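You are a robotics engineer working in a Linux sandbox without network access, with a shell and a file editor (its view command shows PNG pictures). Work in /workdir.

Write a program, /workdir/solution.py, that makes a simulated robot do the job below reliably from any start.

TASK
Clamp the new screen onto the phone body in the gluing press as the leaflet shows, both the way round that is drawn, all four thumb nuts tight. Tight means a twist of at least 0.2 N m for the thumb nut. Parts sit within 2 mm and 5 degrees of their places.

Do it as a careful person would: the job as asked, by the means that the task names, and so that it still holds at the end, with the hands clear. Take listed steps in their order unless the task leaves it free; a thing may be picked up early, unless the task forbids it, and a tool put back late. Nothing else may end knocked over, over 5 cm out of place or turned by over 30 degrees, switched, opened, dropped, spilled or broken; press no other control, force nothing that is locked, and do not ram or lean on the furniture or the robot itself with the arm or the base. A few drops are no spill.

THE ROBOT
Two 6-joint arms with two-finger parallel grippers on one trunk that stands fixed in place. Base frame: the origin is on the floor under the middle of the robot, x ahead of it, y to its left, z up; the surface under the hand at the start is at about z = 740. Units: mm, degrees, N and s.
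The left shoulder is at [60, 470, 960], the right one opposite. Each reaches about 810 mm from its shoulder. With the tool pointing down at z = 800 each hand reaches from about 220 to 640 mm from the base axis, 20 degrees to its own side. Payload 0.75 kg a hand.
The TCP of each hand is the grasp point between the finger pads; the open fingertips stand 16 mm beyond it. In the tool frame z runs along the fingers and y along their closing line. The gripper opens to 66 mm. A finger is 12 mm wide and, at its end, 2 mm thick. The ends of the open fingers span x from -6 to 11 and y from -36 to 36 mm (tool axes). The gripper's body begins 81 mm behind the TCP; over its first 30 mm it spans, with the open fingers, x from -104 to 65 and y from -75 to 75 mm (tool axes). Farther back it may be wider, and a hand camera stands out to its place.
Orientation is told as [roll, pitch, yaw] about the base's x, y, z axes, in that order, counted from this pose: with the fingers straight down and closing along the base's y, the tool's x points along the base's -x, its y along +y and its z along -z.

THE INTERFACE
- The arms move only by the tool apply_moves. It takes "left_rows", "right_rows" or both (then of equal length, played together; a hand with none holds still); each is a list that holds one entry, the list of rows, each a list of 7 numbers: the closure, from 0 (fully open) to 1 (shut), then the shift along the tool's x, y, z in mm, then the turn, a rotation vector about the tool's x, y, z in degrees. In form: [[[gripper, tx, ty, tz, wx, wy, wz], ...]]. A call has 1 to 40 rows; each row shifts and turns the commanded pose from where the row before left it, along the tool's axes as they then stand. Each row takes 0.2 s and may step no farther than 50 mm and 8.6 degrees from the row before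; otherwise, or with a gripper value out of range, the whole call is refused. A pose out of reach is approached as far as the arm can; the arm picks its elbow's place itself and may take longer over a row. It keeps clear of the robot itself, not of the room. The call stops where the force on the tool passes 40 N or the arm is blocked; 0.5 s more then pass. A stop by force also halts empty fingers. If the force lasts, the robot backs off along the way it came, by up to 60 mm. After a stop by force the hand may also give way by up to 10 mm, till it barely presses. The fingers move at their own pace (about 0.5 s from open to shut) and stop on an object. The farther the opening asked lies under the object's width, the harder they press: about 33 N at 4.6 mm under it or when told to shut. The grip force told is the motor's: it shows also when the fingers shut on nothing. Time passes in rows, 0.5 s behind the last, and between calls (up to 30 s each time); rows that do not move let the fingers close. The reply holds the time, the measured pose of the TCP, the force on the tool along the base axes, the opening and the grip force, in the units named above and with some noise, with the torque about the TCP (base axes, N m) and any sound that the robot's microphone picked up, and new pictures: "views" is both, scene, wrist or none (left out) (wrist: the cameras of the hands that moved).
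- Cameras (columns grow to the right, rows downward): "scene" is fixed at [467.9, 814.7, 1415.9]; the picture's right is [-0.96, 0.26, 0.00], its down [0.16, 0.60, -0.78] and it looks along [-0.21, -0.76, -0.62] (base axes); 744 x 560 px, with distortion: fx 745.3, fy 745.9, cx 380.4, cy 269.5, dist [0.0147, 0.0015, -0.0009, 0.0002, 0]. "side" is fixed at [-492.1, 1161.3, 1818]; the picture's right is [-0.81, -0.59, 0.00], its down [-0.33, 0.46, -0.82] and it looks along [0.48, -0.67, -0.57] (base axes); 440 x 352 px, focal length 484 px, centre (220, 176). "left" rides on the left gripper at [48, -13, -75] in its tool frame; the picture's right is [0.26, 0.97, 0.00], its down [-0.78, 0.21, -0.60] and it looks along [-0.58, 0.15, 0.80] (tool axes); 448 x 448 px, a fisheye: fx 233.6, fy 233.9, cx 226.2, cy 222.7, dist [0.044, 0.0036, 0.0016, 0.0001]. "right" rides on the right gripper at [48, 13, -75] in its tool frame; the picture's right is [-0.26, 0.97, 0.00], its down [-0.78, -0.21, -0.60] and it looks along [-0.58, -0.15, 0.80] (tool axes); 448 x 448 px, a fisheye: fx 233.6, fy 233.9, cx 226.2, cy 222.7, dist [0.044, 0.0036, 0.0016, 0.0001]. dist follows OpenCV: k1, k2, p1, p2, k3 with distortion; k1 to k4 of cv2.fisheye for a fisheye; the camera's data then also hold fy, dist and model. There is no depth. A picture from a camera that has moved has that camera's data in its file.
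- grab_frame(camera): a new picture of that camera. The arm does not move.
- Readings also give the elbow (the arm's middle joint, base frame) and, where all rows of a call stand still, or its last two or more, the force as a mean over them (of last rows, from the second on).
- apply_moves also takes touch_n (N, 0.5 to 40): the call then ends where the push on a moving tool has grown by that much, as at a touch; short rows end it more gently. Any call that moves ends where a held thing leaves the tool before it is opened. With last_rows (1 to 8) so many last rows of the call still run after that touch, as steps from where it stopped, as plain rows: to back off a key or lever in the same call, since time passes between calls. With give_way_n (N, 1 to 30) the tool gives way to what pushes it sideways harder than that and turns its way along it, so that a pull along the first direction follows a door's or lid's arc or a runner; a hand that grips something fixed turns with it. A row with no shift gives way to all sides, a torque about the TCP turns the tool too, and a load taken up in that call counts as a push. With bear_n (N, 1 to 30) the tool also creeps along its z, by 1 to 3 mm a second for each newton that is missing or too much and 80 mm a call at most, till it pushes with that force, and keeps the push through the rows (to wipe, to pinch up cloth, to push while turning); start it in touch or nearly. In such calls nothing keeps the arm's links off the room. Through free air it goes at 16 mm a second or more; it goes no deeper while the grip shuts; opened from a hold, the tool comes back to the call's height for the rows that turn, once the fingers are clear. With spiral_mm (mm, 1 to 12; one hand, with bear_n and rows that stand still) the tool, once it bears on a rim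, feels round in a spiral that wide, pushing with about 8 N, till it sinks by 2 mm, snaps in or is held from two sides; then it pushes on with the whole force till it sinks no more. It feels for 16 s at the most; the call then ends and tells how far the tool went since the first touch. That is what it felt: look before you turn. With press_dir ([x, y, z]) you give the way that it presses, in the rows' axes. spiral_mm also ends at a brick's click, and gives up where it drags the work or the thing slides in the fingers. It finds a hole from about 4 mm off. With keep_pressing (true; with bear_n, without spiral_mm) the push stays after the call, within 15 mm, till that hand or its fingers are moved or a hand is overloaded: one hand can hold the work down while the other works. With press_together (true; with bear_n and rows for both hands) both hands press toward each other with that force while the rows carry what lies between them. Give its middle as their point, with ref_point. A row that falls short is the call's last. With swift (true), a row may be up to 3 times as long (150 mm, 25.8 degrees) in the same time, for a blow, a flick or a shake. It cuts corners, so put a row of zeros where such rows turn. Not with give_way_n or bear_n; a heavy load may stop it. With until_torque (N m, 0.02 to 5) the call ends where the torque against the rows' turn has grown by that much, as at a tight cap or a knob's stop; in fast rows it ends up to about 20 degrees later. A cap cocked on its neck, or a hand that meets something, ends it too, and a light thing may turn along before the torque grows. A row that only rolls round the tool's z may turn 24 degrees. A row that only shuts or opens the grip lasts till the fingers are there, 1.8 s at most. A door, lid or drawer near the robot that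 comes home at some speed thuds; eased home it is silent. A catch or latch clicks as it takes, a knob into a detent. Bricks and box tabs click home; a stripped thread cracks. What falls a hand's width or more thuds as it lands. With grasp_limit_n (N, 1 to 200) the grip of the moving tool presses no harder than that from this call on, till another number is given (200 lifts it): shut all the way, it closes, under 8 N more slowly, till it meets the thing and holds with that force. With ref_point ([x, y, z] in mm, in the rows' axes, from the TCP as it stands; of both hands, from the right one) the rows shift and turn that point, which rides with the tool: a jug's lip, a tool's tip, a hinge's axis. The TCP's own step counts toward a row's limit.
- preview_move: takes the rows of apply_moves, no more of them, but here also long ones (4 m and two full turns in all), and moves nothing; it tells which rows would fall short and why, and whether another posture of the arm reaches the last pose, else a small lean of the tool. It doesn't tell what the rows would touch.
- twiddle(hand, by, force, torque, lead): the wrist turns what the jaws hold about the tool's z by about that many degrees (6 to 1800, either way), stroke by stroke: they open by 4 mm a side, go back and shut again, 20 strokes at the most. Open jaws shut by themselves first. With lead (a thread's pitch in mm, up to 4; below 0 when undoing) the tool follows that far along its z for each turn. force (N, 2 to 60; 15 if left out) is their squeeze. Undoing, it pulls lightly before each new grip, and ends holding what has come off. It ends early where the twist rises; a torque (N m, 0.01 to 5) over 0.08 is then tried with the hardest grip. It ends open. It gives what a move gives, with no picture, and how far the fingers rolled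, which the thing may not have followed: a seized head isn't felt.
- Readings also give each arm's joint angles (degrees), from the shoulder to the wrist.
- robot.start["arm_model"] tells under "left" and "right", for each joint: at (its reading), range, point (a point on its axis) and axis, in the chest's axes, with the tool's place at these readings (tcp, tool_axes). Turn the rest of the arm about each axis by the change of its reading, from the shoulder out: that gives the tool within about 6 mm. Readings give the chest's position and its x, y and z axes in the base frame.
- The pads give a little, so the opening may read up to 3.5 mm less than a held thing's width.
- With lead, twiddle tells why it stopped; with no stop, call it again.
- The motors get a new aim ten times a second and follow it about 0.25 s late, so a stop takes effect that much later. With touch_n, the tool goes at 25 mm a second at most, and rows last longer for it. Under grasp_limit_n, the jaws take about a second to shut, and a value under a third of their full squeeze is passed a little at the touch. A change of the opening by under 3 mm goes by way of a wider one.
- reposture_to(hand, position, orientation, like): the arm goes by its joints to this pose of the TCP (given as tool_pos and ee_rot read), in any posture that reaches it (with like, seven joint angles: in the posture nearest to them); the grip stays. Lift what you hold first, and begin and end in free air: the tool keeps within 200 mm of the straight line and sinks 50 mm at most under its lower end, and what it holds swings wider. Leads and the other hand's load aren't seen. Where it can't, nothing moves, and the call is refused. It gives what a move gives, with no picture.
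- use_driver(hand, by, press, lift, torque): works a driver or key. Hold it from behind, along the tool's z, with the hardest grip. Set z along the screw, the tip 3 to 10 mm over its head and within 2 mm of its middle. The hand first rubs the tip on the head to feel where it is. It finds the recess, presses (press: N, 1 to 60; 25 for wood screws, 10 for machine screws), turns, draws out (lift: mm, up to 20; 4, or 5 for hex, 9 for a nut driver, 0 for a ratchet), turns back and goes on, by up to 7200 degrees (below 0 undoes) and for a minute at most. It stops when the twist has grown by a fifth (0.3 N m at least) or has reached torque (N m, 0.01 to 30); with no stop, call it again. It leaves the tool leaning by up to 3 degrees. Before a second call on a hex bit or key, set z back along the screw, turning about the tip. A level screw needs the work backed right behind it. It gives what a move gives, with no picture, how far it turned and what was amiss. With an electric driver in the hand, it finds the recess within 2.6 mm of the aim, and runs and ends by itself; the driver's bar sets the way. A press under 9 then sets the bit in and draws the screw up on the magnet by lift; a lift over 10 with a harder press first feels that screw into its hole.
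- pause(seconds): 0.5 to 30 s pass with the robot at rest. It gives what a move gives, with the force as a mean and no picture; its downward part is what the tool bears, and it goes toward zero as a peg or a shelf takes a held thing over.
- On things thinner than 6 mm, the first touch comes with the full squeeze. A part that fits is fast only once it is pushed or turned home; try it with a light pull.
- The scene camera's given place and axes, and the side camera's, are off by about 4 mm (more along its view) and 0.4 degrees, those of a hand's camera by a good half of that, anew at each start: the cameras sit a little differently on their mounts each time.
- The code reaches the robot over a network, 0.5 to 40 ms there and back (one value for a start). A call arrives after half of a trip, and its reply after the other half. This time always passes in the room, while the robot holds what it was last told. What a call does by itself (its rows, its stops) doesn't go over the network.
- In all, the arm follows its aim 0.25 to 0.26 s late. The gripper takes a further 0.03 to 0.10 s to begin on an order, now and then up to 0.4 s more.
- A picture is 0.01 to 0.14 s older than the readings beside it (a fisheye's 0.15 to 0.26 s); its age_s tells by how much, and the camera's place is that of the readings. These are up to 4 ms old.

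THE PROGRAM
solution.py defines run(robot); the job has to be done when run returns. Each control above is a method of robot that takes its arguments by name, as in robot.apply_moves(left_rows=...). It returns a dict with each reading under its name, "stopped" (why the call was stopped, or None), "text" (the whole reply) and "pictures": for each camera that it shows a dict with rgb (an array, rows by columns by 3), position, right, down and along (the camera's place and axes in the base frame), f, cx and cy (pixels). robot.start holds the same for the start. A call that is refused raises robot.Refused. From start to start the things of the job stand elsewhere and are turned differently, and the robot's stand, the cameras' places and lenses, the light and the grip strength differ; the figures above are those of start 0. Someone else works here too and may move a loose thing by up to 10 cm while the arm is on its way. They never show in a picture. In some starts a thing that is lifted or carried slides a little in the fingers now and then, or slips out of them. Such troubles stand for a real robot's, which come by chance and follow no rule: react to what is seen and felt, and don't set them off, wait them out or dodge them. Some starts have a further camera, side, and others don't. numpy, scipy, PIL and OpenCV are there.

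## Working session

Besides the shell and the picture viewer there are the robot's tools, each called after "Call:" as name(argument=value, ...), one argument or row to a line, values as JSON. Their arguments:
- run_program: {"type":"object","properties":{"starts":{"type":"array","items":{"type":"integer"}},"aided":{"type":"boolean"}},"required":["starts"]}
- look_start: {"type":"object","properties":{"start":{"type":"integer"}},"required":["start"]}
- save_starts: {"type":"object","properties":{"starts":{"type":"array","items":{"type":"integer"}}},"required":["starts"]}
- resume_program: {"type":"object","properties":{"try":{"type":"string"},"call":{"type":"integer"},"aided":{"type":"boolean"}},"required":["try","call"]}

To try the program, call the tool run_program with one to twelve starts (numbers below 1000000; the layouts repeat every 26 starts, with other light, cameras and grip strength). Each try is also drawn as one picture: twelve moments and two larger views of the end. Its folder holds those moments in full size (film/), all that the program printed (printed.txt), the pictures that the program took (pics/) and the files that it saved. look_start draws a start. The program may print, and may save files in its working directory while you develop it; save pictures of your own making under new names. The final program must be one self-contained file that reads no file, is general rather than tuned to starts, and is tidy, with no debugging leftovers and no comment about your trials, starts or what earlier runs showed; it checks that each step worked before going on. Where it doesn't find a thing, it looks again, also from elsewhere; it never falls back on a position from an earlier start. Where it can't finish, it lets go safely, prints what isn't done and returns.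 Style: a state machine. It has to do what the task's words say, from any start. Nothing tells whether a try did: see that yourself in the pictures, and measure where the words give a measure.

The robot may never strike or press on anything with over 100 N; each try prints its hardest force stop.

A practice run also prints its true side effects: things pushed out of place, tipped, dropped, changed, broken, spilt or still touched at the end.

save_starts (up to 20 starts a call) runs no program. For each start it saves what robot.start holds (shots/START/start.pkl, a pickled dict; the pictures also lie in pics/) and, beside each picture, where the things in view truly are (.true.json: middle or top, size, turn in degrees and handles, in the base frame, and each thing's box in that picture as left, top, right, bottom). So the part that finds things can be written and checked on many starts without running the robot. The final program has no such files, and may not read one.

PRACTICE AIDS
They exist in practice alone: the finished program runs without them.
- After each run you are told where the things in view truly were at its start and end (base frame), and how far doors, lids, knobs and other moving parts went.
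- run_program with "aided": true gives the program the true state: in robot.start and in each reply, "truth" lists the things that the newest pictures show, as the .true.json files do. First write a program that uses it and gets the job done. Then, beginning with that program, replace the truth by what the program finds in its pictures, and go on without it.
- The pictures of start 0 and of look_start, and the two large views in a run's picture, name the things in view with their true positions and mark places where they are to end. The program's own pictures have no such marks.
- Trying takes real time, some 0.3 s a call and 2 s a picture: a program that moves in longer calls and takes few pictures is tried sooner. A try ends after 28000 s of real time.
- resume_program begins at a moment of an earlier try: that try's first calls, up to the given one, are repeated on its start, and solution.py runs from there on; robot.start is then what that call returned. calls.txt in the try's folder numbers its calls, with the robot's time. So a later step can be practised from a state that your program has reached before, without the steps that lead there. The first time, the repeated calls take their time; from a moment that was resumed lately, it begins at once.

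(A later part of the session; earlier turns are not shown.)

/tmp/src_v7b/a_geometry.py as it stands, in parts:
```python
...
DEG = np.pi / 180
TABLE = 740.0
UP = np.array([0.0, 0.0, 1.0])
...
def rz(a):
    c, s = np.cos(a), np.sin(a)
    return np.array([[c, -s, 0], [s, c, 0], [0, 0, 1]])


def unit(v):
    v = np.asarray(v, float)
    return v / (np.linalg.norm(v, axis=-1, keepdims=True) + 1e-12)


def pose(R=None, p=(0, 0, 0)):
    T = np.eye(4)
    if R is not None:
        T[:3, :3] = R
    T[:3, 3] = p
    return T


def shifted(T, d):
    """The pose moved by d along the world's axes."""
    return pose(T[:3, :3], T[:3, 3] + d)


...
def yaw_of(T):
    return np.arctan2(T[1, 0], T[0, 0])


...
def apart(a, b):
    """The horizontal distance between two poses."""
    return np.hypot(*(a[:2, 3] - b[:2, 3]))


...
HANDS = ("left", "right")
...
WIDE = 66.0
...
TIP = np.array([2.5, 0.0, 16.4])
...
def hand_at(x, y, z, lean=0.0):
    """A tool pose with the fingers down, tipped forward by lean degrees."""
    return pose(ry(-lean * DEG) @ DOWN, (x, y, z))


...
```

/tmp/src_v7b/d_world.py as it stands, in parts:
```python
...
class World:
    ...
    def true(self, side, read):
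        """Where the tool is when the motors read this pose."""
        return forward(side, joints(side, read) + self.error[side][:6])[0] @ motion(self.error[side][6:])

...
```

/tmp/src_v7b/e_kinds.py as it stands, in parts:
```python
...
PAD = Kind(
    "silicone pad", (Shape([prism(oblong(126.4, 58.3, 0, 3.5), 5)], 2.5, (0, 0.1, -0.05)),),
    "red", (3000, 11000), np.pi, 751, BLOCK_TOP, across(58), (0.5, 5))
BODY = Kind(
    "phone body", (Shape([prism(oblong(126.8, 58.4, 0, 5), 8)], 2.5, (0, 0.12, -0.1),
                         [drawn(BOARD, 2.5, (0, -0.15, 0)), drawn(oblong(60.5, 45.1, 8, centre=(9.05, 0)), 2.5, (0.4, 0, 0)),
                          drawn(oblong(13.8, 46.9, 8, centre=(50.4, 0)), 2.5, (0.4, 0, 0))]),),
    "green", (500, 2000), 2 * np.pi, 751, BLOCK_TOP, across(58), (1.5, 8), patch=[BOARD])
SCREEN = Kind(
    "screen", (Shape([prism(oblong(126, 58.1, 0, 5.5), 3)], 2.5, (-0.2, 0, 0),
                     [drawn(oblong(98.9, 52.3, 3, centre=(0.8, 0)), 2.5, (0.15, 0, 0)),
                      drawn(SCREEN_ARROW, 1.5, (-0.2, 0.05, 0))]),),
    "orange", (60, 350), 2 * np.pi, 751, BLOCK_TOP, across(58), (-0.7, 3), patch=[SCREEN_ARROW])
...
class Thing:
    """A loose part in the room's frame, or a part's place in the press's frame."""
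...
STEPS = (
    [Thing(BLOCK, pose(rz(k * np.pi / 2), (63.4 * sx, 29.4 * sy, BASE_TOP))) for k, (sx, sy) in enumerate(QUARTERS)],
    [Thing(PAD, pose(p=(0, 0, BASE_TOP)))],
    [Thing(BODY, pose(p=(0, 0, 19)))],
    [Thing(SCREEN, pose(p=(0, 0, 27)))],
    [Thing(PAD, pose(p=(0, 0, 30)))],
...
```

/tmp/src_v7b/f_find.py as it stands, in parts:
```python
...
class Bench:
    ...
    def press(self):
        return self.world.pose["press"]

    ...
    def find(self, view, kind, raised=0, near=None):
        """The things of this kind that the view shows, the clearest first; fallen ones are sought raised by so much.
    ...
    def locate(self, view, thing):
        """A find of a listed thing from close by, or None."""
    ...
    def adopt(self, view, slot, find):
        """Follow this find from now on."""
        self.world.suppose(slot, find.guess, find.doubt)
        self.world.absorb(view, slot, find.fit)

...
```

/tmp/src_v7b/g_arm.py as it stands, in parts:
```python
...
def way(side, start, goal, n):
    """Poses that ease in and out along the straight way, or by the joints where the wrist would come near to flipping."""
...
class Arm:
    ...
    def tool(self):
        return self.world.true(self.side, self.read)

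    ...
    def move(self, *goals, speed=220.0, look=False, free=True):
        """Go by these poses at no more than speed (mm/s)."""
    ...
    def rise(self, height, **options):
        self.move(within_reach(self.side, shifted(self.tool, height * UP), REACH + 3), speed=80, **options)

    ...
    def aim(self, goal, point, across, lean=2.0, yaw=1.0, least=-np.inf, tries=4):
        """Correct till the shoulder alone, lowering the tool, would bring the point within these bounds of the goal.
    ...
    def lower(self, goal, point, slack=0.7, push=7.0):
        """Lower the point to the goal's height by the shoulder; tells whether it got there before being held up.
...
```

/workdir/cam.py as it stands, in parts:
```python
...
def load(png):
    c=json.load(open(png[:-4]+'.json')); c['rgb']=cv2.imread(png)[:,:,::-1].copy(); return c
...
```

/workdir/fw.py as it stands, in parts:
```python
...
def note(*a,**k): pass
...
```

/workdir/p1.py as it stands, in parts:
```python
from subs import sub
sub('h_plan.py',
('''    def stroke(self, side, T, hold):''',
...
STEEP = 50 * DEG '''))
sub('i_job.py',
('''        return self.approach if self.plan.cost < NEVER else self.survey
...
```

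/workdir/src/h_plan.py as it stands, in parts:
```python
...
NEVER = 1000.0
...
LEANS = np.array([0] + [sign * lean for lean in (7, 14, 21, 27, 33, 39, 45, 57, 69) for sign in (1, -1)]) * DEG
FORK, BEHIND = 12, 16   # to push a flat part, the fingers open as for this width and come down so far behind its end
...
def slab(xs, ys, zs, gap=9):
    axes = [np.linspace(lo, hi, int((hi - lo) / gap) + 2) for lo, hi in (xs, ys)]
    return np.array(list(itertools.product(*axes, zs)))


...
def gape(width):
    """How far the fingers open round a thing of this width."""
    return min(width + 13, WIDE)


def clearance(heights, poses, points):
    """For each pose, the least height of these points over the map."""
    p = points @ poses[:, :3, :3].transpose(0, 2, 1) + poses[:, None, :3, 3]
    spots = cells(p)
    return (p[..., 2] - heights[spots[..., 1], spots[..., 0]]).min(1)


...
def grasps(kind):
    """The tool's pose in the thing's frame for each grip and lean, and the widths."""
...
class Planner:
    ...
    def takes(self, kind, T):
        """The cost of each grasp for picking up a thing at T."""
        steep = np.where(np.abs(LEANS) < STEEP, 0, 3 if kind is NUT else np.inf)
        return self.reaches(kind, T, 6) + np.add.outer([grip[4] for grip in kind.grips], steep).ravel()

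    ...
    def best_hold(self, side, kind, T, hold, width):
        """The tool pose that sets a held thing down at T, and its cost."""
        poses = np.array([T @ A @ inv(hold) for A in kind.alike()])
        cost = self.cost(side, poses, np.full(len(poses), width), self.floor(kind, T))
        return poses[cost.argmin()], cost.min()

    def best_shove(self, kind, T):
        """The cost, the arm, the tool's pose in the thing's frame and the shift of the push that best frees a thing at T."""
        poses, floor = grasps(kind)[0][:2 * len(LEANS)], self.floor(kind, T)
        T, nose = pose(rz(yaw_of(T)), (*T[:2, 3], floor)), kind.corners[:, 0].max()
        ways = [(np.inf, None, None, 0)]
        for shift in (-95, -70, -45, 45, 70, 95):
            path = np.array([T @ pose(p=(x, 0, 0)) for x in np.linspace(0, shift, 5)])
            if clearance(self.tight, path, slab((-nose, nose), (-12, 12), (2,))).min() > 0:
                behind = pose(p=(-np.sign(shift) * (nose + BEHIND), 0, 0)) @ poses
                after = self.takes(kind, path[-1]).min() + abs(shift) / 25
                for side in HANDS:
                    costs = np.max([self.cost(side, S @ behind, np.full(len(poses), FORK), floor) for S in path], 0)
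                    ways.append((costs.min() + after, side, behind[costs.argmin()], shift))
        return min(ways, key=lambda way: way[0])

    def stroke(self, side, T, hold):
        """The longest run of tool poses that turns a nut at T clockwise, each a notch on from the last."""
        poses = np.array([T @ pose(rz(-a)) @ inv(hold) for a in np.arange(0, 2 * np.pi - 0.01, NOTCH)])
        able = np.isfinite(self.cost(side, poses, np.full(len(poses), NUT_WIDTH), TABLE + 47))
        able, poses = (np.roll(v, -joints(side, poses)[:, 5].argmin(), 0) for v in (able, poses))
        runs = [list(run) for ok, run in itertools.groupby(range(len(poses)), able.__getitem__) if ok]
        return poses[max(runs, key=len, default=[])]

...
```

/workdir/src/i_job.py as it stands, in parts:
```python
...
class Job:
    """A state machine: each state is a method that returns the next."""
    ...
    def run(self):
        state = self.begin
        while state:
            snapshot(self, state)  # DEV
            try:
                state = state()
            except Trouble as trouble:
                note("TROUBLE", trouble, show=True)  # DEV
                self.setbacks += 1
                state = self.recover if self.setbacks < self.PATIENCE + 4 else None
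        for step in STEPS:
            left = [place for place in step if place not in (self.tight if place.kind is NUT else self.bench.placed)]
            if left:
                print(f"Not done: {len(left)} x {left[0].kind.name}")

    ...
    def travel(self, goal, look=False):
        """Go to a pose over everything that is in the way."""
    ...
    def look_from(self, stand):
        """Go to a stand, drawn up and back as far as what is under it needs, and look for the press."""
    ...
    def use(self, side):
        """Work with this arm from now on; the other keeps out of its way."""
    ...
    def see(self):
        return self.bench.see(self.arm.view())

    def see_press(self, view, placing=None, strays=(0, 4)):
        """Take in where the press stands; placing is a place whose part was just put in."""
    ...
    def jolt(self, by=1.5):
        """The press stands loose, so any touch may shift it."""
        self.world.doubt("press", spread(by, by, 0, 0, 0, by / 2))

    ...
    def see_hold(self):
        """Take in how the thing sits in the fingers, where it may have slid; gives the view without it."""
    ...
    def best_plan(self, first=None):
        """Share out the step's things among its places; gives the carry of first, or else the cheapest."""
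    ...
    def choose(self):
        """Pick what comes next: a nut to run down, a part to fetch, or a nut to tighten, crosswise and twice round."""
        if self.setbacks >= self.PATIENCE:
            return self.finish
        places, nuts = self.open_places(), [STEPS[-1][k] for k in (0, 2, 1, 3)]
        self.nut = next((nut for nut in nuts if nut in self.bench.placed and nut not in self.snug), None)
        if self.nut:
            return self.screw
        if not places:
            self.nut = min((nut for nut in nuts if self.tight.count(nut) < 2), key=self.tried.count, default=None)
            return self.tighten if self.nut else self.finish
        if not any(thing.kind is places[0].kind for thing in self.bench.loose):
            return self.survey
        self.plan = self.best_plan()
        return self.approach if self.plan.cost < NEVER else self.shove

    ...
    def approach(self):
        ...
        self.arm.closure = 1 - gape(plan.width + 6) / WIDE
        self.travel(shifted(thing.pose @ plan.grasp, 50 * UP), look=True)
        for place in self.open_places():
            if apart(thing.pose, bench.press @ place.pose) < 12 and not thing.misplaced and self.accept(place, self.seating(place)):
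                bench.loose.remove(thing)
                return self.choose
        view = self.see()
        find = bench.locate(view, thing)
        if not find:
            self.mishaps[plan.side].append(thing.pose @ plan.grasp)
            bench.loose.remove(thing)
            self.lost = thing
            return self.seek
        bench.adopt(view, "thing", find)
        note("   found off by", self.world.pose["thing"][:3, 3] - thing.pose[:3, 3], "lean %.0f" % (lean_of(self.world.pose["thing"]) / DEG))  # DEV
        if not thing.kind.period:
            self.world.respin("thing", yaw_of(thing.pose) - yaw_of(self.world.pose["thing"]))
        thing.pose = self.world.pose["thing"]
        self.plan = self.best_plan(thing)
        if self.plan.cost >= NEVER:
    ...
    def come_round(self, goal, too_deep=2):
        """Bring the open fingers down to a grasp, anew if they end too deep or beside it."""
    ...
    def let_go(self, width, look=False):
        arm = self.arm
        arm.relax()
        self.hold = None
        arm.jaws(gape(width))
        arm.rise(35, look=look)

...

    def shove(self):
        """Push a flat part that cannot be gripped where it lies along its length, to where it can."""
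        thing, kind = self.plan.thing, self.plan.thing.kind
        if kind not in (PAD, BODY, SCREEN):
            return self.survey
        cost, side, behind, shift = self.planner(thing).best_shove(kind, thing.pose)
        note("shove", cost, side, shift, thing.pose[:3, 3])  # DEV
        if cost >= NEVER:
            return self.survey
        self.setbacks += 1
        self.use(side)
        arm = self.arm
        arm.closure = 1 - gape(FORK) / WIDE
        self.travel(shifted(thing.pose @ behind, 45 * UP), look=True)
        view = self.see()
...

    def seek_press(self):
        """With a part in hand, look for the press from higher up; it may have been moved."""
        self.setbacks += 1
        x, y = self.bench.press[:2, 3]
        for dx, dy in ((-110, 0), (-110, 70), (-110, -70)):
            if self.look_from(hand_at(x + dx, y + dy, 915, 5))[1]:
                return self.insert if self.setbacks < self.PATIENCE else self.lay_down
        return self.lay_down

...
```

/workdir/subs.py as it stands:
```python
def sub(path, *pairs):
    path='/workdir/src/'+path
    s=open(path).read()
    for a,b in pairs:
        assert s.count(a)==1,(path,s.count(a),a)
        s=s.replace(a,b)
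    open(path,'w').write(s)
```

Call:
run_program(
  starts=[39,2,14],
  aided=true,
)

```text
start 39: the program ran to its end; ended at 298 s after 205 calls; force stops 0; side effects: none; picture: runs/023_start39/film.png
truly, at the start (base frame, mm): press base middle [463.0, 121.0, 767.0], turned -94.0 degrees; corner block middle [270.0, -193.0, 748.0], turned -136.0 degrees; nylon washer middle [281.0, -112.0, 755.0], turned -90.0 degrees; corner block middle [310.0, -68.0, 753.0], turned 107.0 degrees; nylon washer middle [347.0, -112.0, 755.0], turned -90.0 degrees; corner block middle [396.0, -32.0, 753.0], turned -33.0 degrees; nylon washer middle [413.0, -112.0, 755.0], turned -90.0 degrees; corner block middle [463.0, -58.0, 753.0], turned 64.0 degrees; nylon washer middle [479.0, -112.0, 755.0], turned -90.0 degrees; silicone pad middle [308.0, 375.0, 755.0], turned 0.0 degrees; silicone pad middle [462.0, 375.0, 755.0], turned 0.0 degrees; phone body middle [462.0, 285.0, 757.0], turned -180.0 degrees; new screen middle [308.0, 285.0, 754.0], turned -180.0 degrees; pressure plate middle [300.0, 102.0, 756.0], turned -87.0 degrees; thumb nut middle [431.0, -165.0, 752.0], turned -39.0 degrees; thumb nut middle [349.0, -204.0, 747.0], turned -87.0 degrees
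truly, at the end (base frame, mm): press base middle [463.0, 121.0, 767.0], turned -94.0 degrees; corner block middle [270.0, -193.0, 748.0], turned -136.0 degrees; nylon washer middle [281.0, -112.0, 755.0], turned -90.0 degrees; corner block middle [310.0, -68.0, 753.0], turned 107.0 degrees; nylon washer middle [347.0, -112.0, 755.0], turned -90.0 degrees; corner block middle [396.0, -32.0, 753.0], turned -33.0 degrees; nylon washer middle [413.0, -112.0, 755.0], turned -90.0 degrees; corner block middle [463.0, -58.0, 753.0], turned 64.0 degrees; nylon washer middle [479.0, -112.0, 755.0], turned -90.0 degrees; silicone pad middle [462.0, 121.0, 756.0], turned -94.0 degrees; silicone pad middle [462.0, 375.0, 755.0], turned 0.0 degrees; phone body middle [460.0, 122.0, 763.0], turned -96.0 degrees; new screen middle [462.0, 121.0, 768.0], turned -95.0 degrees; pressure plate middle [290.0, 92.0, 756.0], turned -82.0 degrees; thumb nut middle [431.0, -165.0, 752.0], turned -39.0 degrees; thumb nut middle [349.0, -204.0, 747.0], turned -87.0 degrees
lay at silicone pad [350. 135. 740.] [  -5.21 -108.59    0.06]
lay at phone body [350. 135. 740.] [  -4.13 -108.74    0.05]
lay at screen [350. 135. 740.] [  -3.47 -110.17    0.15]
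Not done: 4 x thumb nut
cpu 47 s

start 2: the program ran to its end; ended at 438 s after 216 calls; force stops 0; side effects: none; picture: runs/023_start2/film.png
truly, at the start (base frame, mm): press base middle [490.0, 118.0, 767.0], turned -97.0 degrees; corner block middle [292.0, -166.0, 753.0], turned -11.0 degrees; nylon washer middle [331.0, -112.0, 755.0], turned -90.0 degrees; corner block middle [421.0, -52.0, 753.0], turned 173.0 degrees; nylon washer middle [397.0, -112.0, 755.0], turned -90.0 degrees; corner block middle [362.0, -32.0, 753.0], turned -9.0 degrees; nylon washer middle [463.0, -112.0, 755.0], turned -90.0 degrees; corner block middle [557.0, -31.0, 753.0], turned -16.0 degrees; nylon washer middle [529.0, -112.0, 755.0], turned -90.0 degrees; silicone pad middle [338.0, 379.0, 755.0], turned 1.0 degrees; silicone pad middle [492.0, 381.0, 755.0], turned 1.0 degrees; phone body middle [493.0, 291.0, 757.0], turned -179.0 degrees; new screen middle [339.0, 289.0, 754.0], turned -179.0 degrees; pressure plate middle [333.0, 123.0, 756.0], turned -87.0 degrees; thumb nut middle [446.0, -154.0, 752.0], turned 13.0 degrees; thumb nut middle [498.0, -207.0, 747.0], turned -95.0 degrees
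truly, at the end (base frame, mm): press base middle [493.0, 113.0, 767.0], turned -98.0 degrees; corner block middle [296.0, -187.0, 753.0], turned -10.0 degrees; nylon washer middle [333.0, -133.0, 755.0], turned -89.0 degrees; corner block middle [421.0, -70.0, 753.0], turned 174.0 degrees; nylon washer middle [399.0, -131.0, 755.0], turned -89.0 degrees; corner block middle [362.0, -59.0, 753.0], turned -6.0 degrees; nylon washer middle [465.0, -129.0, 755.0], turned -88.0 degrees; corner block middle [557.0, -45.0, 753.0], turned -14.0 degrees; nylon washer middle [531.0, -127.0, 755.0], turned -88.0 degrees; silicone pad middle [496.0, 108.0, 761.0], turned -100.0 degrees; silicone pad middle [495.0, 108.0, 756.0], turned -101.0 degrees; phone body middle [495.0, 102.0, 768.0], turned -100.0 degrees; new screen middle [339.0, 289.0, 754.0], turned -179.0 degrees; pressure plate middle [328.0, 93.0, 756.0], turned -92.0 degrees; thumb nut middle [450.0, -172.0, 752.0], turned 15.0 degrees; thumb nut middle [498.0, -207.0, 747.0], turned -95.0 degrees
lay at silicone pad [380. 120. 740.] [  12.72 -108.52   -0.05]
lay at phone body [395. 165. 740.] [-33.09 -99.44  -0.04]
Not done: 1 x phone body
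Not done: 1 x screen
Not done: 4 x thumb nut
cpu 114 s

start 14: the program ran to its end; ended at 373 s after 222 calls; force stops 0; side effects: pr rest flat tipped; pr rest flat on the floor; pr pad0 on the floor; pr pad1 on the floor; pr phone on the floor; picture: runs/023_start14/film.png
truly, at the start (base frame, mm): press base middle [566.0, 7.0, 767.0], turned -88.0 degrees; corner block middle [403.0, -133.0, 753.0], turned -55.0 degrees; nylon washer middle [381.0, -212.0, 755.0], turned -90.0 degrees; corner block middle [685.0, -308.0, 748.0], turned 19.0 degrees; nylon washer middle [447.0, -212.0, 755.0], turned -90.0 degrees; corner block middle [507.0, -259.0, 753.0], turned -141.0 degrees; nylon washer middle [513.0, -212.0, 755.0], turned -90.0 degrees; corner block middle [581.0, -148.0, 753.0], turned -180.0 degrees; nylon washer middle [579.0, -212.0, 755.0], turned -90.0 degrees; silicone pad middle [395.0, 277.0, 755.0], turned 1.0 degrees; silicone pad middle [549.0, 279.0, 755.0], turned 1.0 degrees; phone body middle [550.0, 189.0, 757.0], turned -179.0 degrees; new screen middle [396.0, 187.0, 754.0], turned -179.0 degrees; pressure plate middle [424.0, 32.0, 756.0], turned -91.0 degrees; thumb nut middle [454.0, -138.0, 752.0], turned 163.0 degrees; thumb nut middle [415.0, -290.0, 747.0], turned 139.0 degrees
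truly, at the end (base frame, mm): press base middle [575.0, 7.0, 767.0], turned -88.0 degrees; corner block middle [404.0, -149.0, 753.0], turned -53.0 degrees; nylon washer middle [385.0, -228.0, 755.0], turned -88.0 degrees; corner block middle [685.0, -308.0, 748.0], turned 19.0 degrees; nylon washer middle [451.0, -225.0, 755.0], turned -88.0 degrees; corner block middle [513.0, -269.0, 753.0], turned -139.0 degrees; nylon washer middle [517.0, -222.0, 755.0], turned -88.0 degrees; corner block middle [582.0, -156.0, 753.0], turned -177.0 degrees; nylon washer middle [583.0, -219.0, 755.0], turned -88.0 degrees; silicone pad middle [119.0, 196.0, 2.0], turned -23.0 degrees; silicone pad middle [-240.0, 549.0, 2.0], turned 96.0 degrees; phone body middle [-2.0, 203.0, 7.0], turned -17.0 degrees; new screen middle [186.0, 126.0, 47.0], turned 1.0 degrees; pressure plate middle [474.0, -31.0, 756.0], turned -88.0 degrees; thumb nut middle [455.0, -151.0, 752.0], turned 165.0 degrees; thumb nut middle [417.0, -297.0, 747.0], turned 134.0 degrees
lay at silicone pad [455.  15. 740.] [ -12.53 -112.67    0.02]
73 119s TROUBLE the left arm was stopped: stopped in row 2 (left hand): the arm was blocked (hand on something outside); the commanded pose is now the measured one
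90 140s TROUBLE the left arm was stopped: out of reach
Not done: 1 x silicone pad
Not done: 1 x phone body
Not done: 1 x screen
Not done: 4 x thumb nut
cpu 58 s
```

View /workdir/runs/023_start14/film.png

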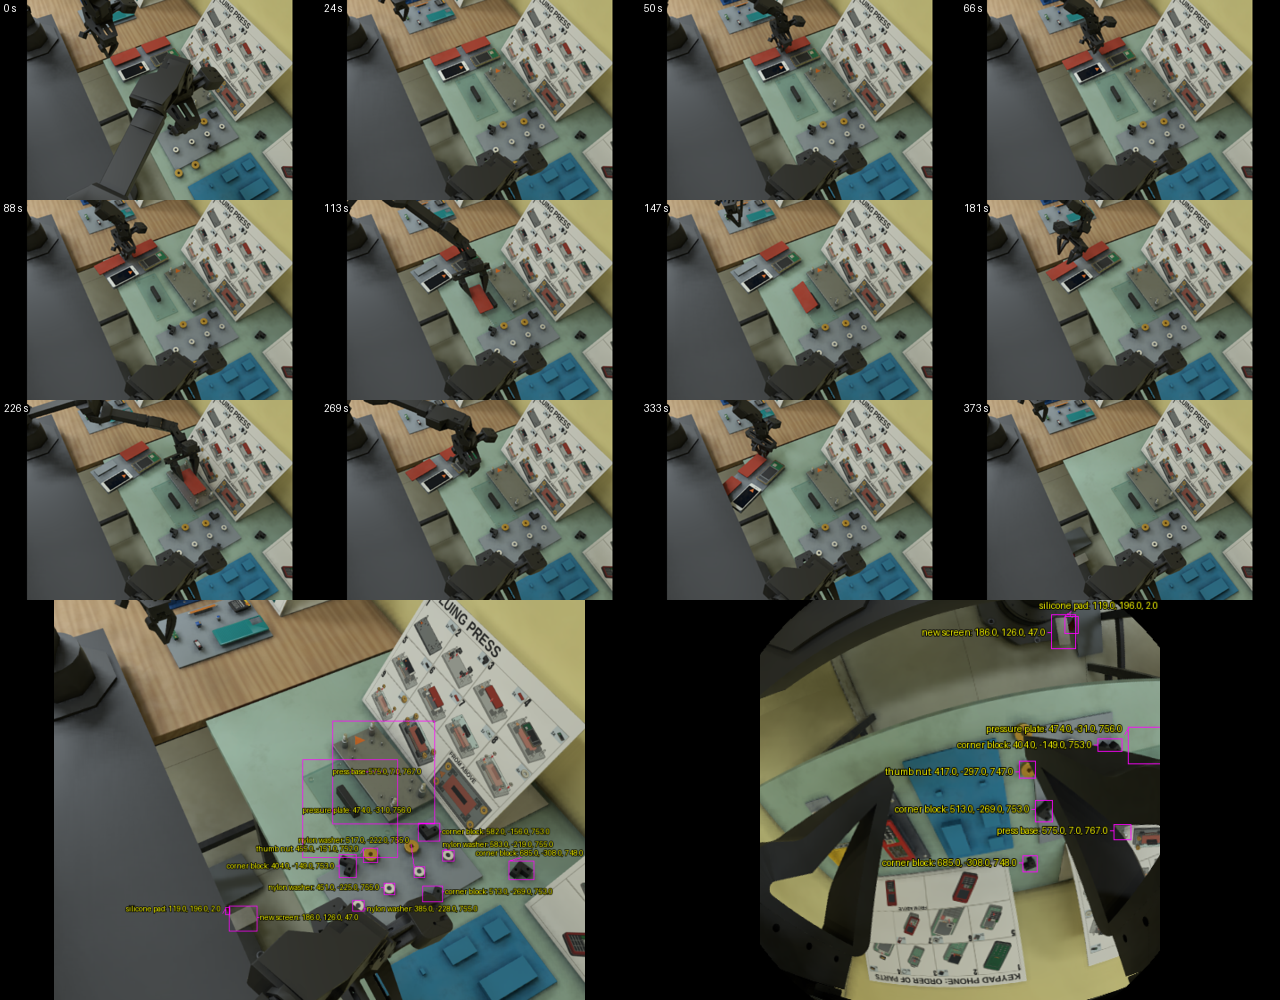

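```bash
cd /workdir && grep -v "aim \|lower:" runs/023_start14/notes.txt | cut -c1-170 | sed -n 8,75p
```

```text
11 35s    follow press 1.00 80 [-0.46  2.29  0.88  0.05  0.11 -0.27]
11 35s loose [('e pad', [410.0, 275.0, 749.0], 1.6), (' body', [551.0, 186.0, 752.0], 1.4), ('creen', [396.0, 183.0, 753.0], 1.7), ('b nut', [455.0, -140.0, 742.0], 1.7),
11 35s STATE choose
11 35s plan silicone pad [410.32 275.11 749.  ] left cost 1000.0 lean 0 width 58 place [0. 0.]
11 35s STATE shove
11 35s shove 1.83 left 45 [410.32 275.11 749.  ]
31 61s    shoved [430.57 283.27 763.24] [396.64 277.96 752.29]
33 63s STATE choose
33 63s plan silicone pad [351.64 277.41 752.29] left cost 1000.0 lean 0 width 58 place [0. 0.]
33 63s STATE shove
33 63s shove 1.96 left -45 [351.64 277.41 752.29]
44 76s    shoved [390.38 281.87 764.83] [356.75 275.14 752.55]
46 78s STATE choose
46 78s plan silicone pad [311.82 272.65 752.55] left cost 1000.0 lean 0 width 58 place [0. 0.]
46 78s STATE shove
46 78s shove 2.33 left -45 [311.82 272.65 752.55]
57 91s    shoved [350.39 277.56 764.43] [316.6  268.3  752.21]
59 93s STATE choose
59 93s plan silicone pad [271.93 262.9  752.21] left cost 25.6 lean 45 width 58 place [0. 0.]
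59 93s STATE approach
60 101s    found off by [ 5.57 -5.68  0.05] lean 0
60 101s plan silicone pad [277.5  257.22 752.25] left cost 25.5 lean 45 width 58 place [0. 0.]
60 101s STATE grasp
61 102s    follow silicone pad 0.61 94 [-0.13 -0.28  0.38  0.28 -0.04 -0.05]
66 107s    gripped 56.90 [ 0.09  0.78  1.16 -0.29  0.27 -0.26]
67 108s    hold silicone pad 0.81 105 [-0.14 -0.64  2.03 -1.49  0.64 -0.11]
67 108s    overhang 3.47
67 108s STATE lay_down
73 119s    stopped stopped in row 2 (left hand): the arm was blocked (hand on something outside); the commanded pose is now the measured one
73 119s TROUBLE the left arm was stopped: stopped in row 2 (left hand): the arm was blocked (hand on something outside); the commanded pose is now the measured one
73 119s STATE recover
75 120s STATE lay_down
83 128s    laid at [ -4.23  10.24 -23.97   1.83   0.6   -0.79]
86 131s plan silicone pad [459.23   4.76 763.97] left cost 27.3 lean 45 width 58 place [0. 0.]
86 131s STATE approach
89 136s    found off by [-13.8  -33.6  -19.31] lean 1
89 136s plan silicone pad [445.42 -28.84 744.66] left cost 25.5 lean 39 width 58 place [0. 0.]
89 136s STATE shove
89 136s shove 2.04 right 45 [445.42 -28.84 744.66]
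90 140s    stopped ['left hand out of reach, approached as far as the arm can: row 15 (row 15: joint 6 at its end (1 is at the shoulder); short by 7.0 mm and 2.0 degrees)
90 140s TROUBLE the left arm was stopped: out of reach
90 140s STATE recover
93 147s STATE choose
93 147s plan silicone pad [445.42 -28.84 744.66] left cost 25.5 lean 39 width 58 place [0. 0.]
93 147s STATE approach
94 150s    found off by [ 7.79 28.71 17.13] lean 31
94 150s plan silicone pad [453.22  -0.13 761.79] left cost 34.5 lean 7 width 58 spot [278.06 256.58]
94 150s STATE grasp
95 155s    follow silicone pad 0.97 130 [ 0.89  1.18 -0.07  0.08  0.06 -0.45]
99 159s    gripped 57.10 [-1.29 -1.09  1.11 -0.12  0.39 -0.18]
100 160s    hold silicone pad 0.93 124 [ 0.16  0.11  0.61  0.28  0.1  -0.08]
100 160s    overhang 1.20
100 160s STATE lay_down
107 171s    laid at [ 0.84 -1.94 -0.02 -0.37 -0.43 -0.43]
110 174s plan silicone pad [277.21 258.52 752.56] left cost 25.6 lean 45 width 58 place [0. 0.]
110 174s STATE approach
111 182s    found off by [-0.86 -0.91 -0.03] lean 0
111 182s plan silicone pad [276.35 257.6  752.53] left cost 25.6 lean 45 width 58 place [0. 0.]
111 182s STATE grasp
112 183s    follow silicone pad 0.61 94 [-0.44  0.04  0.04  0.16 -0.03 -0.1 ]
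116 187s    gripped 56.60 [-1.27  0.89  1.01 -0.25  0.35 -0.38]
117 189s    hold silicone pad 0.79 101 [ 0.44 -0.7   2.56 -1.56  0.65 -0.24]
117 189s    overhang 3.81
117 189s STATE insert
118 193s    hold silicone pad 0.91 116 [-0.19  0.5  -1.11 -0.53 -0.8  -0.25]
118 193s    follow press 0.79 42 [-0.74  8.58 -1.29  0.1   0.03 -0.53]
119 194s    hold silicone pad 0.89 113 [-0.2   0.06 -0.09 -0.22  0.04  0.07]
119 194s    follow press 0.84 62 [ 0.22  0.76  0.45 -0.2   0.16  0.12]
```

```bash
cd /workdir && cat > p2.py <<'EOF'
from subs import sub
sub('h_plan.py',
('''            if clearance(self.tight, path, slab((-nose, nose), (-12, 12), (2,))).min() > 0:
''','''            off_edge = T[0, 0] * np.sign(shift) > -0.35
            if off_edge and clearance(self.tight, path, slab((-nose, nose), (-12, 12), (2,))).min() > 0:
'''))
sub('i_job.py',
('''        """Push a flat part that cannot be gripped where it lies along its length, to where it can."""
        thing, kind = self.plan.thing, self.plan.thing.kind
        if kind not in (PAD, BODY, SCREEN):
            return self.survey
        cost, side, behind, shift = self.planner(thing).best_shove(kind, thing.pose)
''','''        """Push a flat part that lies hemmed in on the bare table along its length, to where it can be gripped."""
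        thing, kind, planner = self.plan.thing, self.plan.thing.kind, self.planner(self.plan.thing)
        on_table = kind in (PAD, BODY, SCREEN) and thing.pose[2, 3] < TABLE + 6
        if not on_table or np.isfinite(planner.takes(kind, thing.pose)).any():
            return self.survey
        cost, side, behind, shift = planner.best_shove(kind, thing.pose)
'''),
('''        if not find:
            return self.survey
        self.bench.adopt(view, "thing", find)
''','''        if not find or apart(find.thing.pose, thing.pose) > 8:
            return self.survey
        self.bench.adopt(view, "thing", find)
'''))
sub('h_plan.py',('''off_edge = T[0, 0] * np.sign(shift) > -0.35
            if off_edge and''','''toward_edge = T[0, 0] * np.sign(shift) < -0.35
            if not toward_edge and'''))
EOF
python p2.py; grep -n "kind.rest - 2\|max(thing.pose\[2, 3\], kind.rest)" src/*.py; grep -n "^RAISED" src/*.py
python - <<'EOF'
import json,glob,numpy as np
for s in range(26):
    T=json.load(open(glob.glob(f'/workdir/shots/{s}/pics/*scene.true.json')[0]))
    T=T if isinstance(T,list) else sum([v for v in T.values() if isinstance(v,list)],[])
    b=[t for t in T if t['name']=='press base'][0];p=[t for t in T if t['name']=='pressure plate']
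    if p: print(s,b['centre'][:2],round(b['centre'][0]-p[0]['centre'][0]-102),end=' | ')
EOF
```

```text
src/f_find.py:211:        find = self.examine(view, kind, carry(thing.pose, kind.mark), 23, max(thing.pose[2, 3], kind.rest), thing.fallen)
src/f_find.py:253:        thing.pose[2, 3] = max(thing.pose[2, 3], kind.rest - 2)
src/f_find.py:14:RAISED = (0, 1, 16, 32, 48)     # how much higher than usual a fallen thing may lie
0 [470.0, 66.0] 80 | 1 [492.0, 5.0] 60 | 2 [490.0, 118.0] 55 | 3 [465.0, 22.0] 96 | 4 [500.0, 18.0] 64 | 5 [523.0, 61.0] 49 | 6 [464.0, -36.0] 75 | 7 [508.0, 125.0] 55 | 8 [438.0, 117.0] 33 | 9 [523.0, 175.0] 73 | 10 [505.0, 15.0] 67 | 11 [470.0, 58.0] 69 | 12 [484.0, -29.0] 39 | 13 [463.0, 121.0] 61 | 14 [566.0, 7.0] 40 | 15 [500.0, -23.0] 56 | 16 [457.0, 18.0] 55 | 17 [507.0, 75.0] 51 | 18 [488.0, 20.0] 42 | 19 [458.0, 71.0] 45 | 20 [492.0, -36.0] 67 | 21 [434.0, 59.0] 55 | 22 [453.0, 64.0] 55 | 23 [493.0, 121.0] 52 | 24 [431.0, 118.0] 59 | 25 [478.0, 25.0] 37 | 
```

```bash
cd /workdir && python - <<'EOF'
import re
s=open('src/i_job.py').read()
a=s.index('    def shove(self):');b=s.index('    def seek_press(self):')
s=s[:a]+'''    def inspect(self):
        """Look closely at a thing for which no carry was found; a flat part may lie hemmed in on the bare table."""
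        thing, (x, y) = self.plan.thing, self.plan.thing.pose[:2, 3]
        self.setbacks += 1
        self.use("left" if y > 0 else "right")
        view, _ = self.look_from(hand_at(max(x - 40, 230), y, 825))
        find = self.bench.locate(view, thing)
        if not find:
            return self.survey
        self.bench.adopt(view, "thing", find)
        thing.pose = self.world.pose["thing"]
        note("   inspected", thing.pose[:3, 3], yaw_of(thing.pose) / DEG)  # DEV
        if self.best_plan(thing).cost < NEVER:
            return self.choose
        on_table = thing.kind in (PAD, BODY, SCREEN) and thing.pose[2, 3] < TABLE + 6
        return self.shove if on_table and np.isinf(self.planner(thing).takes(thing.kind, thing.pose)).all() else self.survey

    def shove(self):
        """Push a flat part along its length, to where the fingers have room beside it."""
        thing, kind = self.plan.thing, self.plan.thing.kind
        cost, side, start, push = self.planner(thing).best_shove(kind, thing.pose)
        note("shove", cost, side, push, thing.pose[:3, 3])  # DEV
        if cost >= NEVER:
            return self.survey
        self.use(side)
        arm = self.arm
        arm.closure = 1 - gape(FORK) / WIDE
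        self.travel(shifted(start, 35 * UP), look=True)
        self.see_press(self.see())
        self.come_round(start)
        arm.lower(shifted(start, -8 * UP), TIP, push=2)
        arm.move(shifted(arm.tool, push + (BEHIND - 6) * unit(push) - 2 * UP), speed=40, free=False)
        note("   shoved", arm.tool[:3, 3], start[:3, 3])  # DEV
        arm.move(shifted(arm.tool, 4 * UP - 8 * unit(push)), speed=40, free=False)
        arm.rise(40)
        self.jolt()
        thing.pose = shifted(thing.pose, push)
        return self.choose

'''+s[b:]
s=s.replace("return self.approach if self.plan.cost < NEVER else self.shove","return self.approach if self.plan.cost < NEVER else self.inspect")
s=s.replace('''            self.setbacks += 1
            return self.shove
''','''            return self.inspect
''')
open('src/i_job.py','w').write(s)
s=open('src/h_plan.py').read()
a=s.index('    def best_shove(self');b=s.index('    def stroke(self')
s=s[:a]+'''    def best_shove(self, kind, T):
        """The cost, arm, first tool pose and shift of the push that best frees a thing at T; none goes to the table's edge."""
        poses, floor = grasps(kind)[0][:2 * len(LEANS)], self.floor(kind, T)
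        T, nose = pose(rz(yaw_of(T)), (*T[:2, 3], floor)), kind.corners[:, 0].max()
        ways = [(np.inf, None, None, None)]
        for length in (-95, -70, -45, 45, 70, 95):
            push = length * T[:3, 0]
            path = np.array([shifted(T, part * push) for part in np.linspace(0, 1, 5)])
            if unit(push)[0] > -0.35 and clearance(self.tight, path, slab((-nose, nose), (-12, 12), (2,))).min() > 0:
                behind = pose(p=(-np.sign(length) * (nose + BEHIND), 0, 0)) @ poses
                after = self.takes(kind, path[-1]).min() + abs(length) / 25
                for side in HANDS:
                    costs = np.max([self.cost(side, S @ behind, np.full(len(poses), FORK), floor) for S in path], 0)
                    ways.append((costs.min() + after, side, T @ behind[costs.argmin()], push))
        return min(ways, key=lambda way: way[0])

'''+s[b:]
open('src/h_plan.py','w').write(s)
EOF
cat > exp_shove.py <<'EOF'

_done = {}
_grasp, _choose = Job.grasp, Job.choose


def open_places(self):
    return next((left for step in STEPS[1:] for left in [[p for p in step if p not in self.bench.placed]] if left), [])


def drop(self):
    kind, P = self.plan.thing.kind, self.planner()
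    side = -np.sign(self.bench.press[0, 1])
    ways = []
    for x in (-50, 50):
        T = self.bench.press @ pose(p=(x, side * (55 + 29.2 + 2.5), 19))
        goal, c = P.best_hold(self.arm.side, kind, T, self.hold, 58)
        ways.append((c + x / 100, x, goal))
    c, x, goal = min(ways, key=lambda w: w[0])
    print("drop", kind.name, c, x)
    self.travel(shifted(goal, 25 * UP), look=True)
    self.see_press(self.see_hold())
    self.arm.move(shifted(goal, 6 * UP), speed=60)
    self.arm.aim(goal, self.hold[:3, 3], 1.0, 1.5, 1.0)
    self.arm.lower(goal, self.hold[:3, 3])
    self.lost = Thing(kind, self.arm.tool @ self.hold)
    self.let_go(58)
    return self.seek


def grasp(self):
    nxt = _grasp(self)
    kind = self.plan.thing.kind
    if kind not in _done and kind in (PAD, SCREEN):
        _done[kind] = 1
        return self.drop
    return nxt


def choose(self):
    return self.finish if len(self.bench.placed) == 3 else _choose(self)


Job.grasp, Job.choose, Job.drop, Job.open_places = grasp, choose, drop, open_places
EOF
./build.sh exp_shove.py
```

```text
(no output)
```

Call:
run_program(
  starts=[9,11,6],
  aided=true,
)

```text
start 9: the program ran to its end; ended at 341 s after 143 calls; force stops 0; side effects: none; picture: runs/024_start9/film.png
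truly, at the start (base frame, mm): press base middle [523.0, 175.0, 767.0], turned -94.0 degrees; corner block middle [309.0, -7.0, 753.0], turned 129.0 degrees; nylon washer middle [331.0, -62.0, 755.0], turned -90.0 degrees; corner block middle [382.0, -19.0, 753.0], turned 46.0 degrees; nylon washer middle [397.0, -62.0, 755.0], turned -90.0 degrees; corner block middle [465.0, -1.0, 753.0], turned 90.0 degrees; nylon washer middle [463.0, -62.0, 755.0], turned -90.0 degrees; corner block middle [541.0, 10.0, 753.0], turned -95.0 degrees; nylon washer middle [529.0, -62.0, 755.0], turned -90.0 degrees; silicone pad middle [356.0, 426.0, 755.0], turned 0.0 degrees; silicone pad middle [510.0, 426.0, 755.0], turned 0.0 degrees; phone body middle [511.0, 336.0, 757.0], turned -180.0 degrees; new screen middle [357.0, 336.0, 754.0], turned -180.0 degrees; pressure plate middle [348.0, 158.0, 756.0], turned -104.0 degrees; thumb nut middle [330.0, -147.0, 747.0], turned 68.0 degrees; thumb nut middle [504.0, -155.0, 747.0], turned -90.0 degrees
truly, at the end (base frame, mm): press base middle [523.0, 175.0, 767.0], turned -94.0 degrees; corner block middle [309.0, -7.0, 753.0], turned 129.0 degrees; nylon washer middle [331.0, -62.0, 755.0], turned -90.0 degrees; corner block middle [382.0, -19.0, 753.0], turned 46.0 degrees; nylon washer middle [397.0, -62.0, 755.0], turned -90.0 degrees; corner block middle [465.0, -1.0, 753.0], turned 90.0 degrees; nylon washer middle [463.0, -62.0, 755.0], turned -90.0 degrees; corner block middle [541.0, 10.0, 753.0], turned -95.0 degrees; nylon washer middle [529.0, -62.0, 755.0], turned -90.0 degrees; silicone pad middle [523.0, 175.0, 756.0], turned -93.0 degrees; silicone pad middle [440.0, 231.0, 747.0], turned -94.0 degrees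; phone body middle [522.0, 175.0, 763.0], turned -93.0 degrees; new screen middle [433.0, 132.0, 748.0], turned -94.0 degrees; pressure plate middle [348.0, 158.0, 756.0], turned -104.0 degrees; thumb nut middle [330.0, -147.0, 747.0], turned 68.0 degrees; thumb nut middle [504.0, -155.0, 747.0], turned -90.0 degrees
drop silicone pad -0.40360028360285716 -50
drop screen 0.9103741954938129 50
Not done: 4 x corner block
Not done: 1 x screen
Not done: 1 x silicone pad
Not done: 1 x pressure plate
Not done: 4 x washer
Not done: 4 x thumb nut
cpu 124 s

start 11: the program ran to its end; ended at 552 s after 284 calls; force stops 0; side effects: none; picture: runs/024_start11/film.png
truly, at the start (base frame, mm): press base middle [470.0, 58.0, 767.0], turned -87.0 degrees; corner block middle [400.0, -122.0, 753.0], turned 101.0 degrees; nylon washer middle [281.0, -162.0, 755.0], turned -90.0 degrees; corner block middle [346.0, -101.0, 753.0], turned 0.0 degrees; nylon washer middle [347.0, -162.0, 755.0], turned -90.0 degrees; corner block middle [502.0, -257.0, 748.0], turned -68.0 degrees; nylon washer middle [413.0, -162.0, 755.0], turned -90.0 degrees; corner block middle [472.0, -113.0, 753.0], turned -170.0 degrees; nylon washer middle [479.0, -162.0, 755.0], turned -90.0 degrees; silicone pad middle [303.0, 336.0, 755.0], turned 0.0 degrees; silicone pad middle [457.0, 336.0, 755.0], turned 0.0 degrees; phone body middle [457.0, 246.0, 757.0], turned -180.0 degrees; new screen middle [303.0, 246.0, 754.0], turned -180.0 degrees; pressure plate middle [299.0, 56.0, 756.0], turned -90.0 degrees; thumb nut middle [293.0, -232.0, 750.0], turned -57.0 degrees; thumb nut middle [397.0, -255.0, 747.0], turned 82.0 degrees
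truly, at the end (base frame, mm): press base middle [470.0, 58.0, 767.0], turned -87.0 degrees; corner block middle [400.0, -122.0, 753.0], turned 101.0 degrees; nylon washer middle [281.0, -162.0, 755.0], turned -90.0 degrees; corner block middle [346.0, -101.0, 753.0], turned 0.0 degrees; nylon washer middle [347.0, -162.0, 755.0], turned -90.0 degrees; corner block middle [502.0, -257.0, 748.0], turned -68.0 degrees; nylon washer middle [413.0, -162.0, 755.0], turned -90.0 degrees; corner block middle [472.0, -113.0, 753.0], turned -170.0 degrees; nylon washer middle [479.0, -162.0, 755.0], turned -90.0 degrees; silicone pad middle [471.0, 59.0, 756.0], turned 93.0 degrees; silicone pad middle [471.0, 58.0, 769.0], turned -87.0 degrees; phone body middle [471.0, 58.0, 763.0], turned -86.0 degrees; new screen middle [472.0, 58.0, 773.0], turned -87.0 degrees; pressure plate middle [298.0, 56.0, 756.0], turned -89.0 degrees; thumb nut middle [293.0, -232.0, 750.0], turned -57.0 degrees; thumb nut middle [397.0, -255.0, 747.0], turned 82.0 degrees
drop silicone pad -0.372398570028275 -50
drop screen -0.318512019409788 -50
Not done: 4 x corner block
Not done: 1 x screen
Not done: 1 x silicone pad
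Not done: 1 x pressure plate
Not done: 4 x washer
Not done: 4 x thumb nut
cpu 137 s

start 6: the program ran to its end; ended at 349 s after 126 calls; force stops 0; side effects: none; picture: runs/024_start6/film.png
truly, at the start (base frame, mm): press base middle [464.0, -36.0, 767.0], turned -87.0 degrees; corner block middle [440.0, -316.0, 753.0], turned -49.0 degrees; nylon washer middle [284.0, -256.0, 755.0], turned -93.0 degrees; corner block middle [588.0, -327.0, 748.0], turned -67.0 degrees; nylon washer middle [350.0, -259.0, 755.0], turned -93.0 degrees; corner block middle [421.0, -223.0, 753.0], turned -82.0 degrees; nylon washer middle [416.0, -262.0, 755.0], turned -93.0 degrees; corner block middle [343.0, -186.0, 753.0], turned 161.0 degrees; nylon washer middle [482.0, -265.0, 755.0], turned -93.0 degrees; silicone pad middle [315.0, 215.0, 755.0], turned 3.0 degrees; silicone pad middle [468.0, 223.0, 755.0], turned 3.0 degrees; phone body middle [473.0, 133.0, 757.0], turned -177.0 degrees; new screen middle [319.0, 125.0, 754.0], turned -177.0 degrees; pressure plate middle [287.0, -38.0, 756.0], turned -92.0 degrees; thumb nut middle [371.0, -316.0, 752.0], turned -33.0 degrees; thumb nut middle [497.0, -327.0, 752.0], turned -154.0 degrees
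truly, at the end (base frame, mm): press base middle [464.0, -36.0, 767.0], turned -87.0 degrees; corner block middle [440.0, -316.0, 753.0], turned -49.0 degrees; nylon washer middle [284.0, -256.0, 755.0], turned -93.0 degrees; corner block middle [588.0, -327.0, 748.0], turned -67.0 degrees; nylon washer middle [350.0, -259.0, 755.0], turned -93.0 degrees; corner block middle [421.0, -223.0, 753.0], turned -82.0 degrees; nylon washer middle [416.0, -262.0, 755.0], turned -93.0 degrees; corner block middle [343.0, -186.0, 753.0], turned 161.0 degrees; nylon washer middle [482.0, -265.0, 755.0], turned -93.0 degrees; silicone pad middle [379.0, -88.0, 742.0], turned 93.0 degrees; silicone pad middle [466.0, -35.0, 756.0], turned 93.0 degrees; phone body middle [453.0, -12.0, 771.0], turned 92.0 degrees; new screen middle [319.0, 125.0, 754.0], turned -177.0 degrees; pressure plate middle [287.0, -38.0, 756.0], turned -92.0 degrees; thumb nut middle [371.0, -316.0, 752.0], turned -33.0 degrees; thumb nut middle [497.0, -327.0, 752.0], turned -154.0 degrees
drop silicone pad 2.161591143006457 50
116 330s TROUBLE the phone body is not in the fingers
Not done: 4 x corner block
Not done: 1 x phone body
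Not done: 1 x screen
Not done: 1 x silicone pad
Not done: 1 x pressure plate
Not done: 4 x washer
Not done: 4 x thumb nut
cpu 62 s
```

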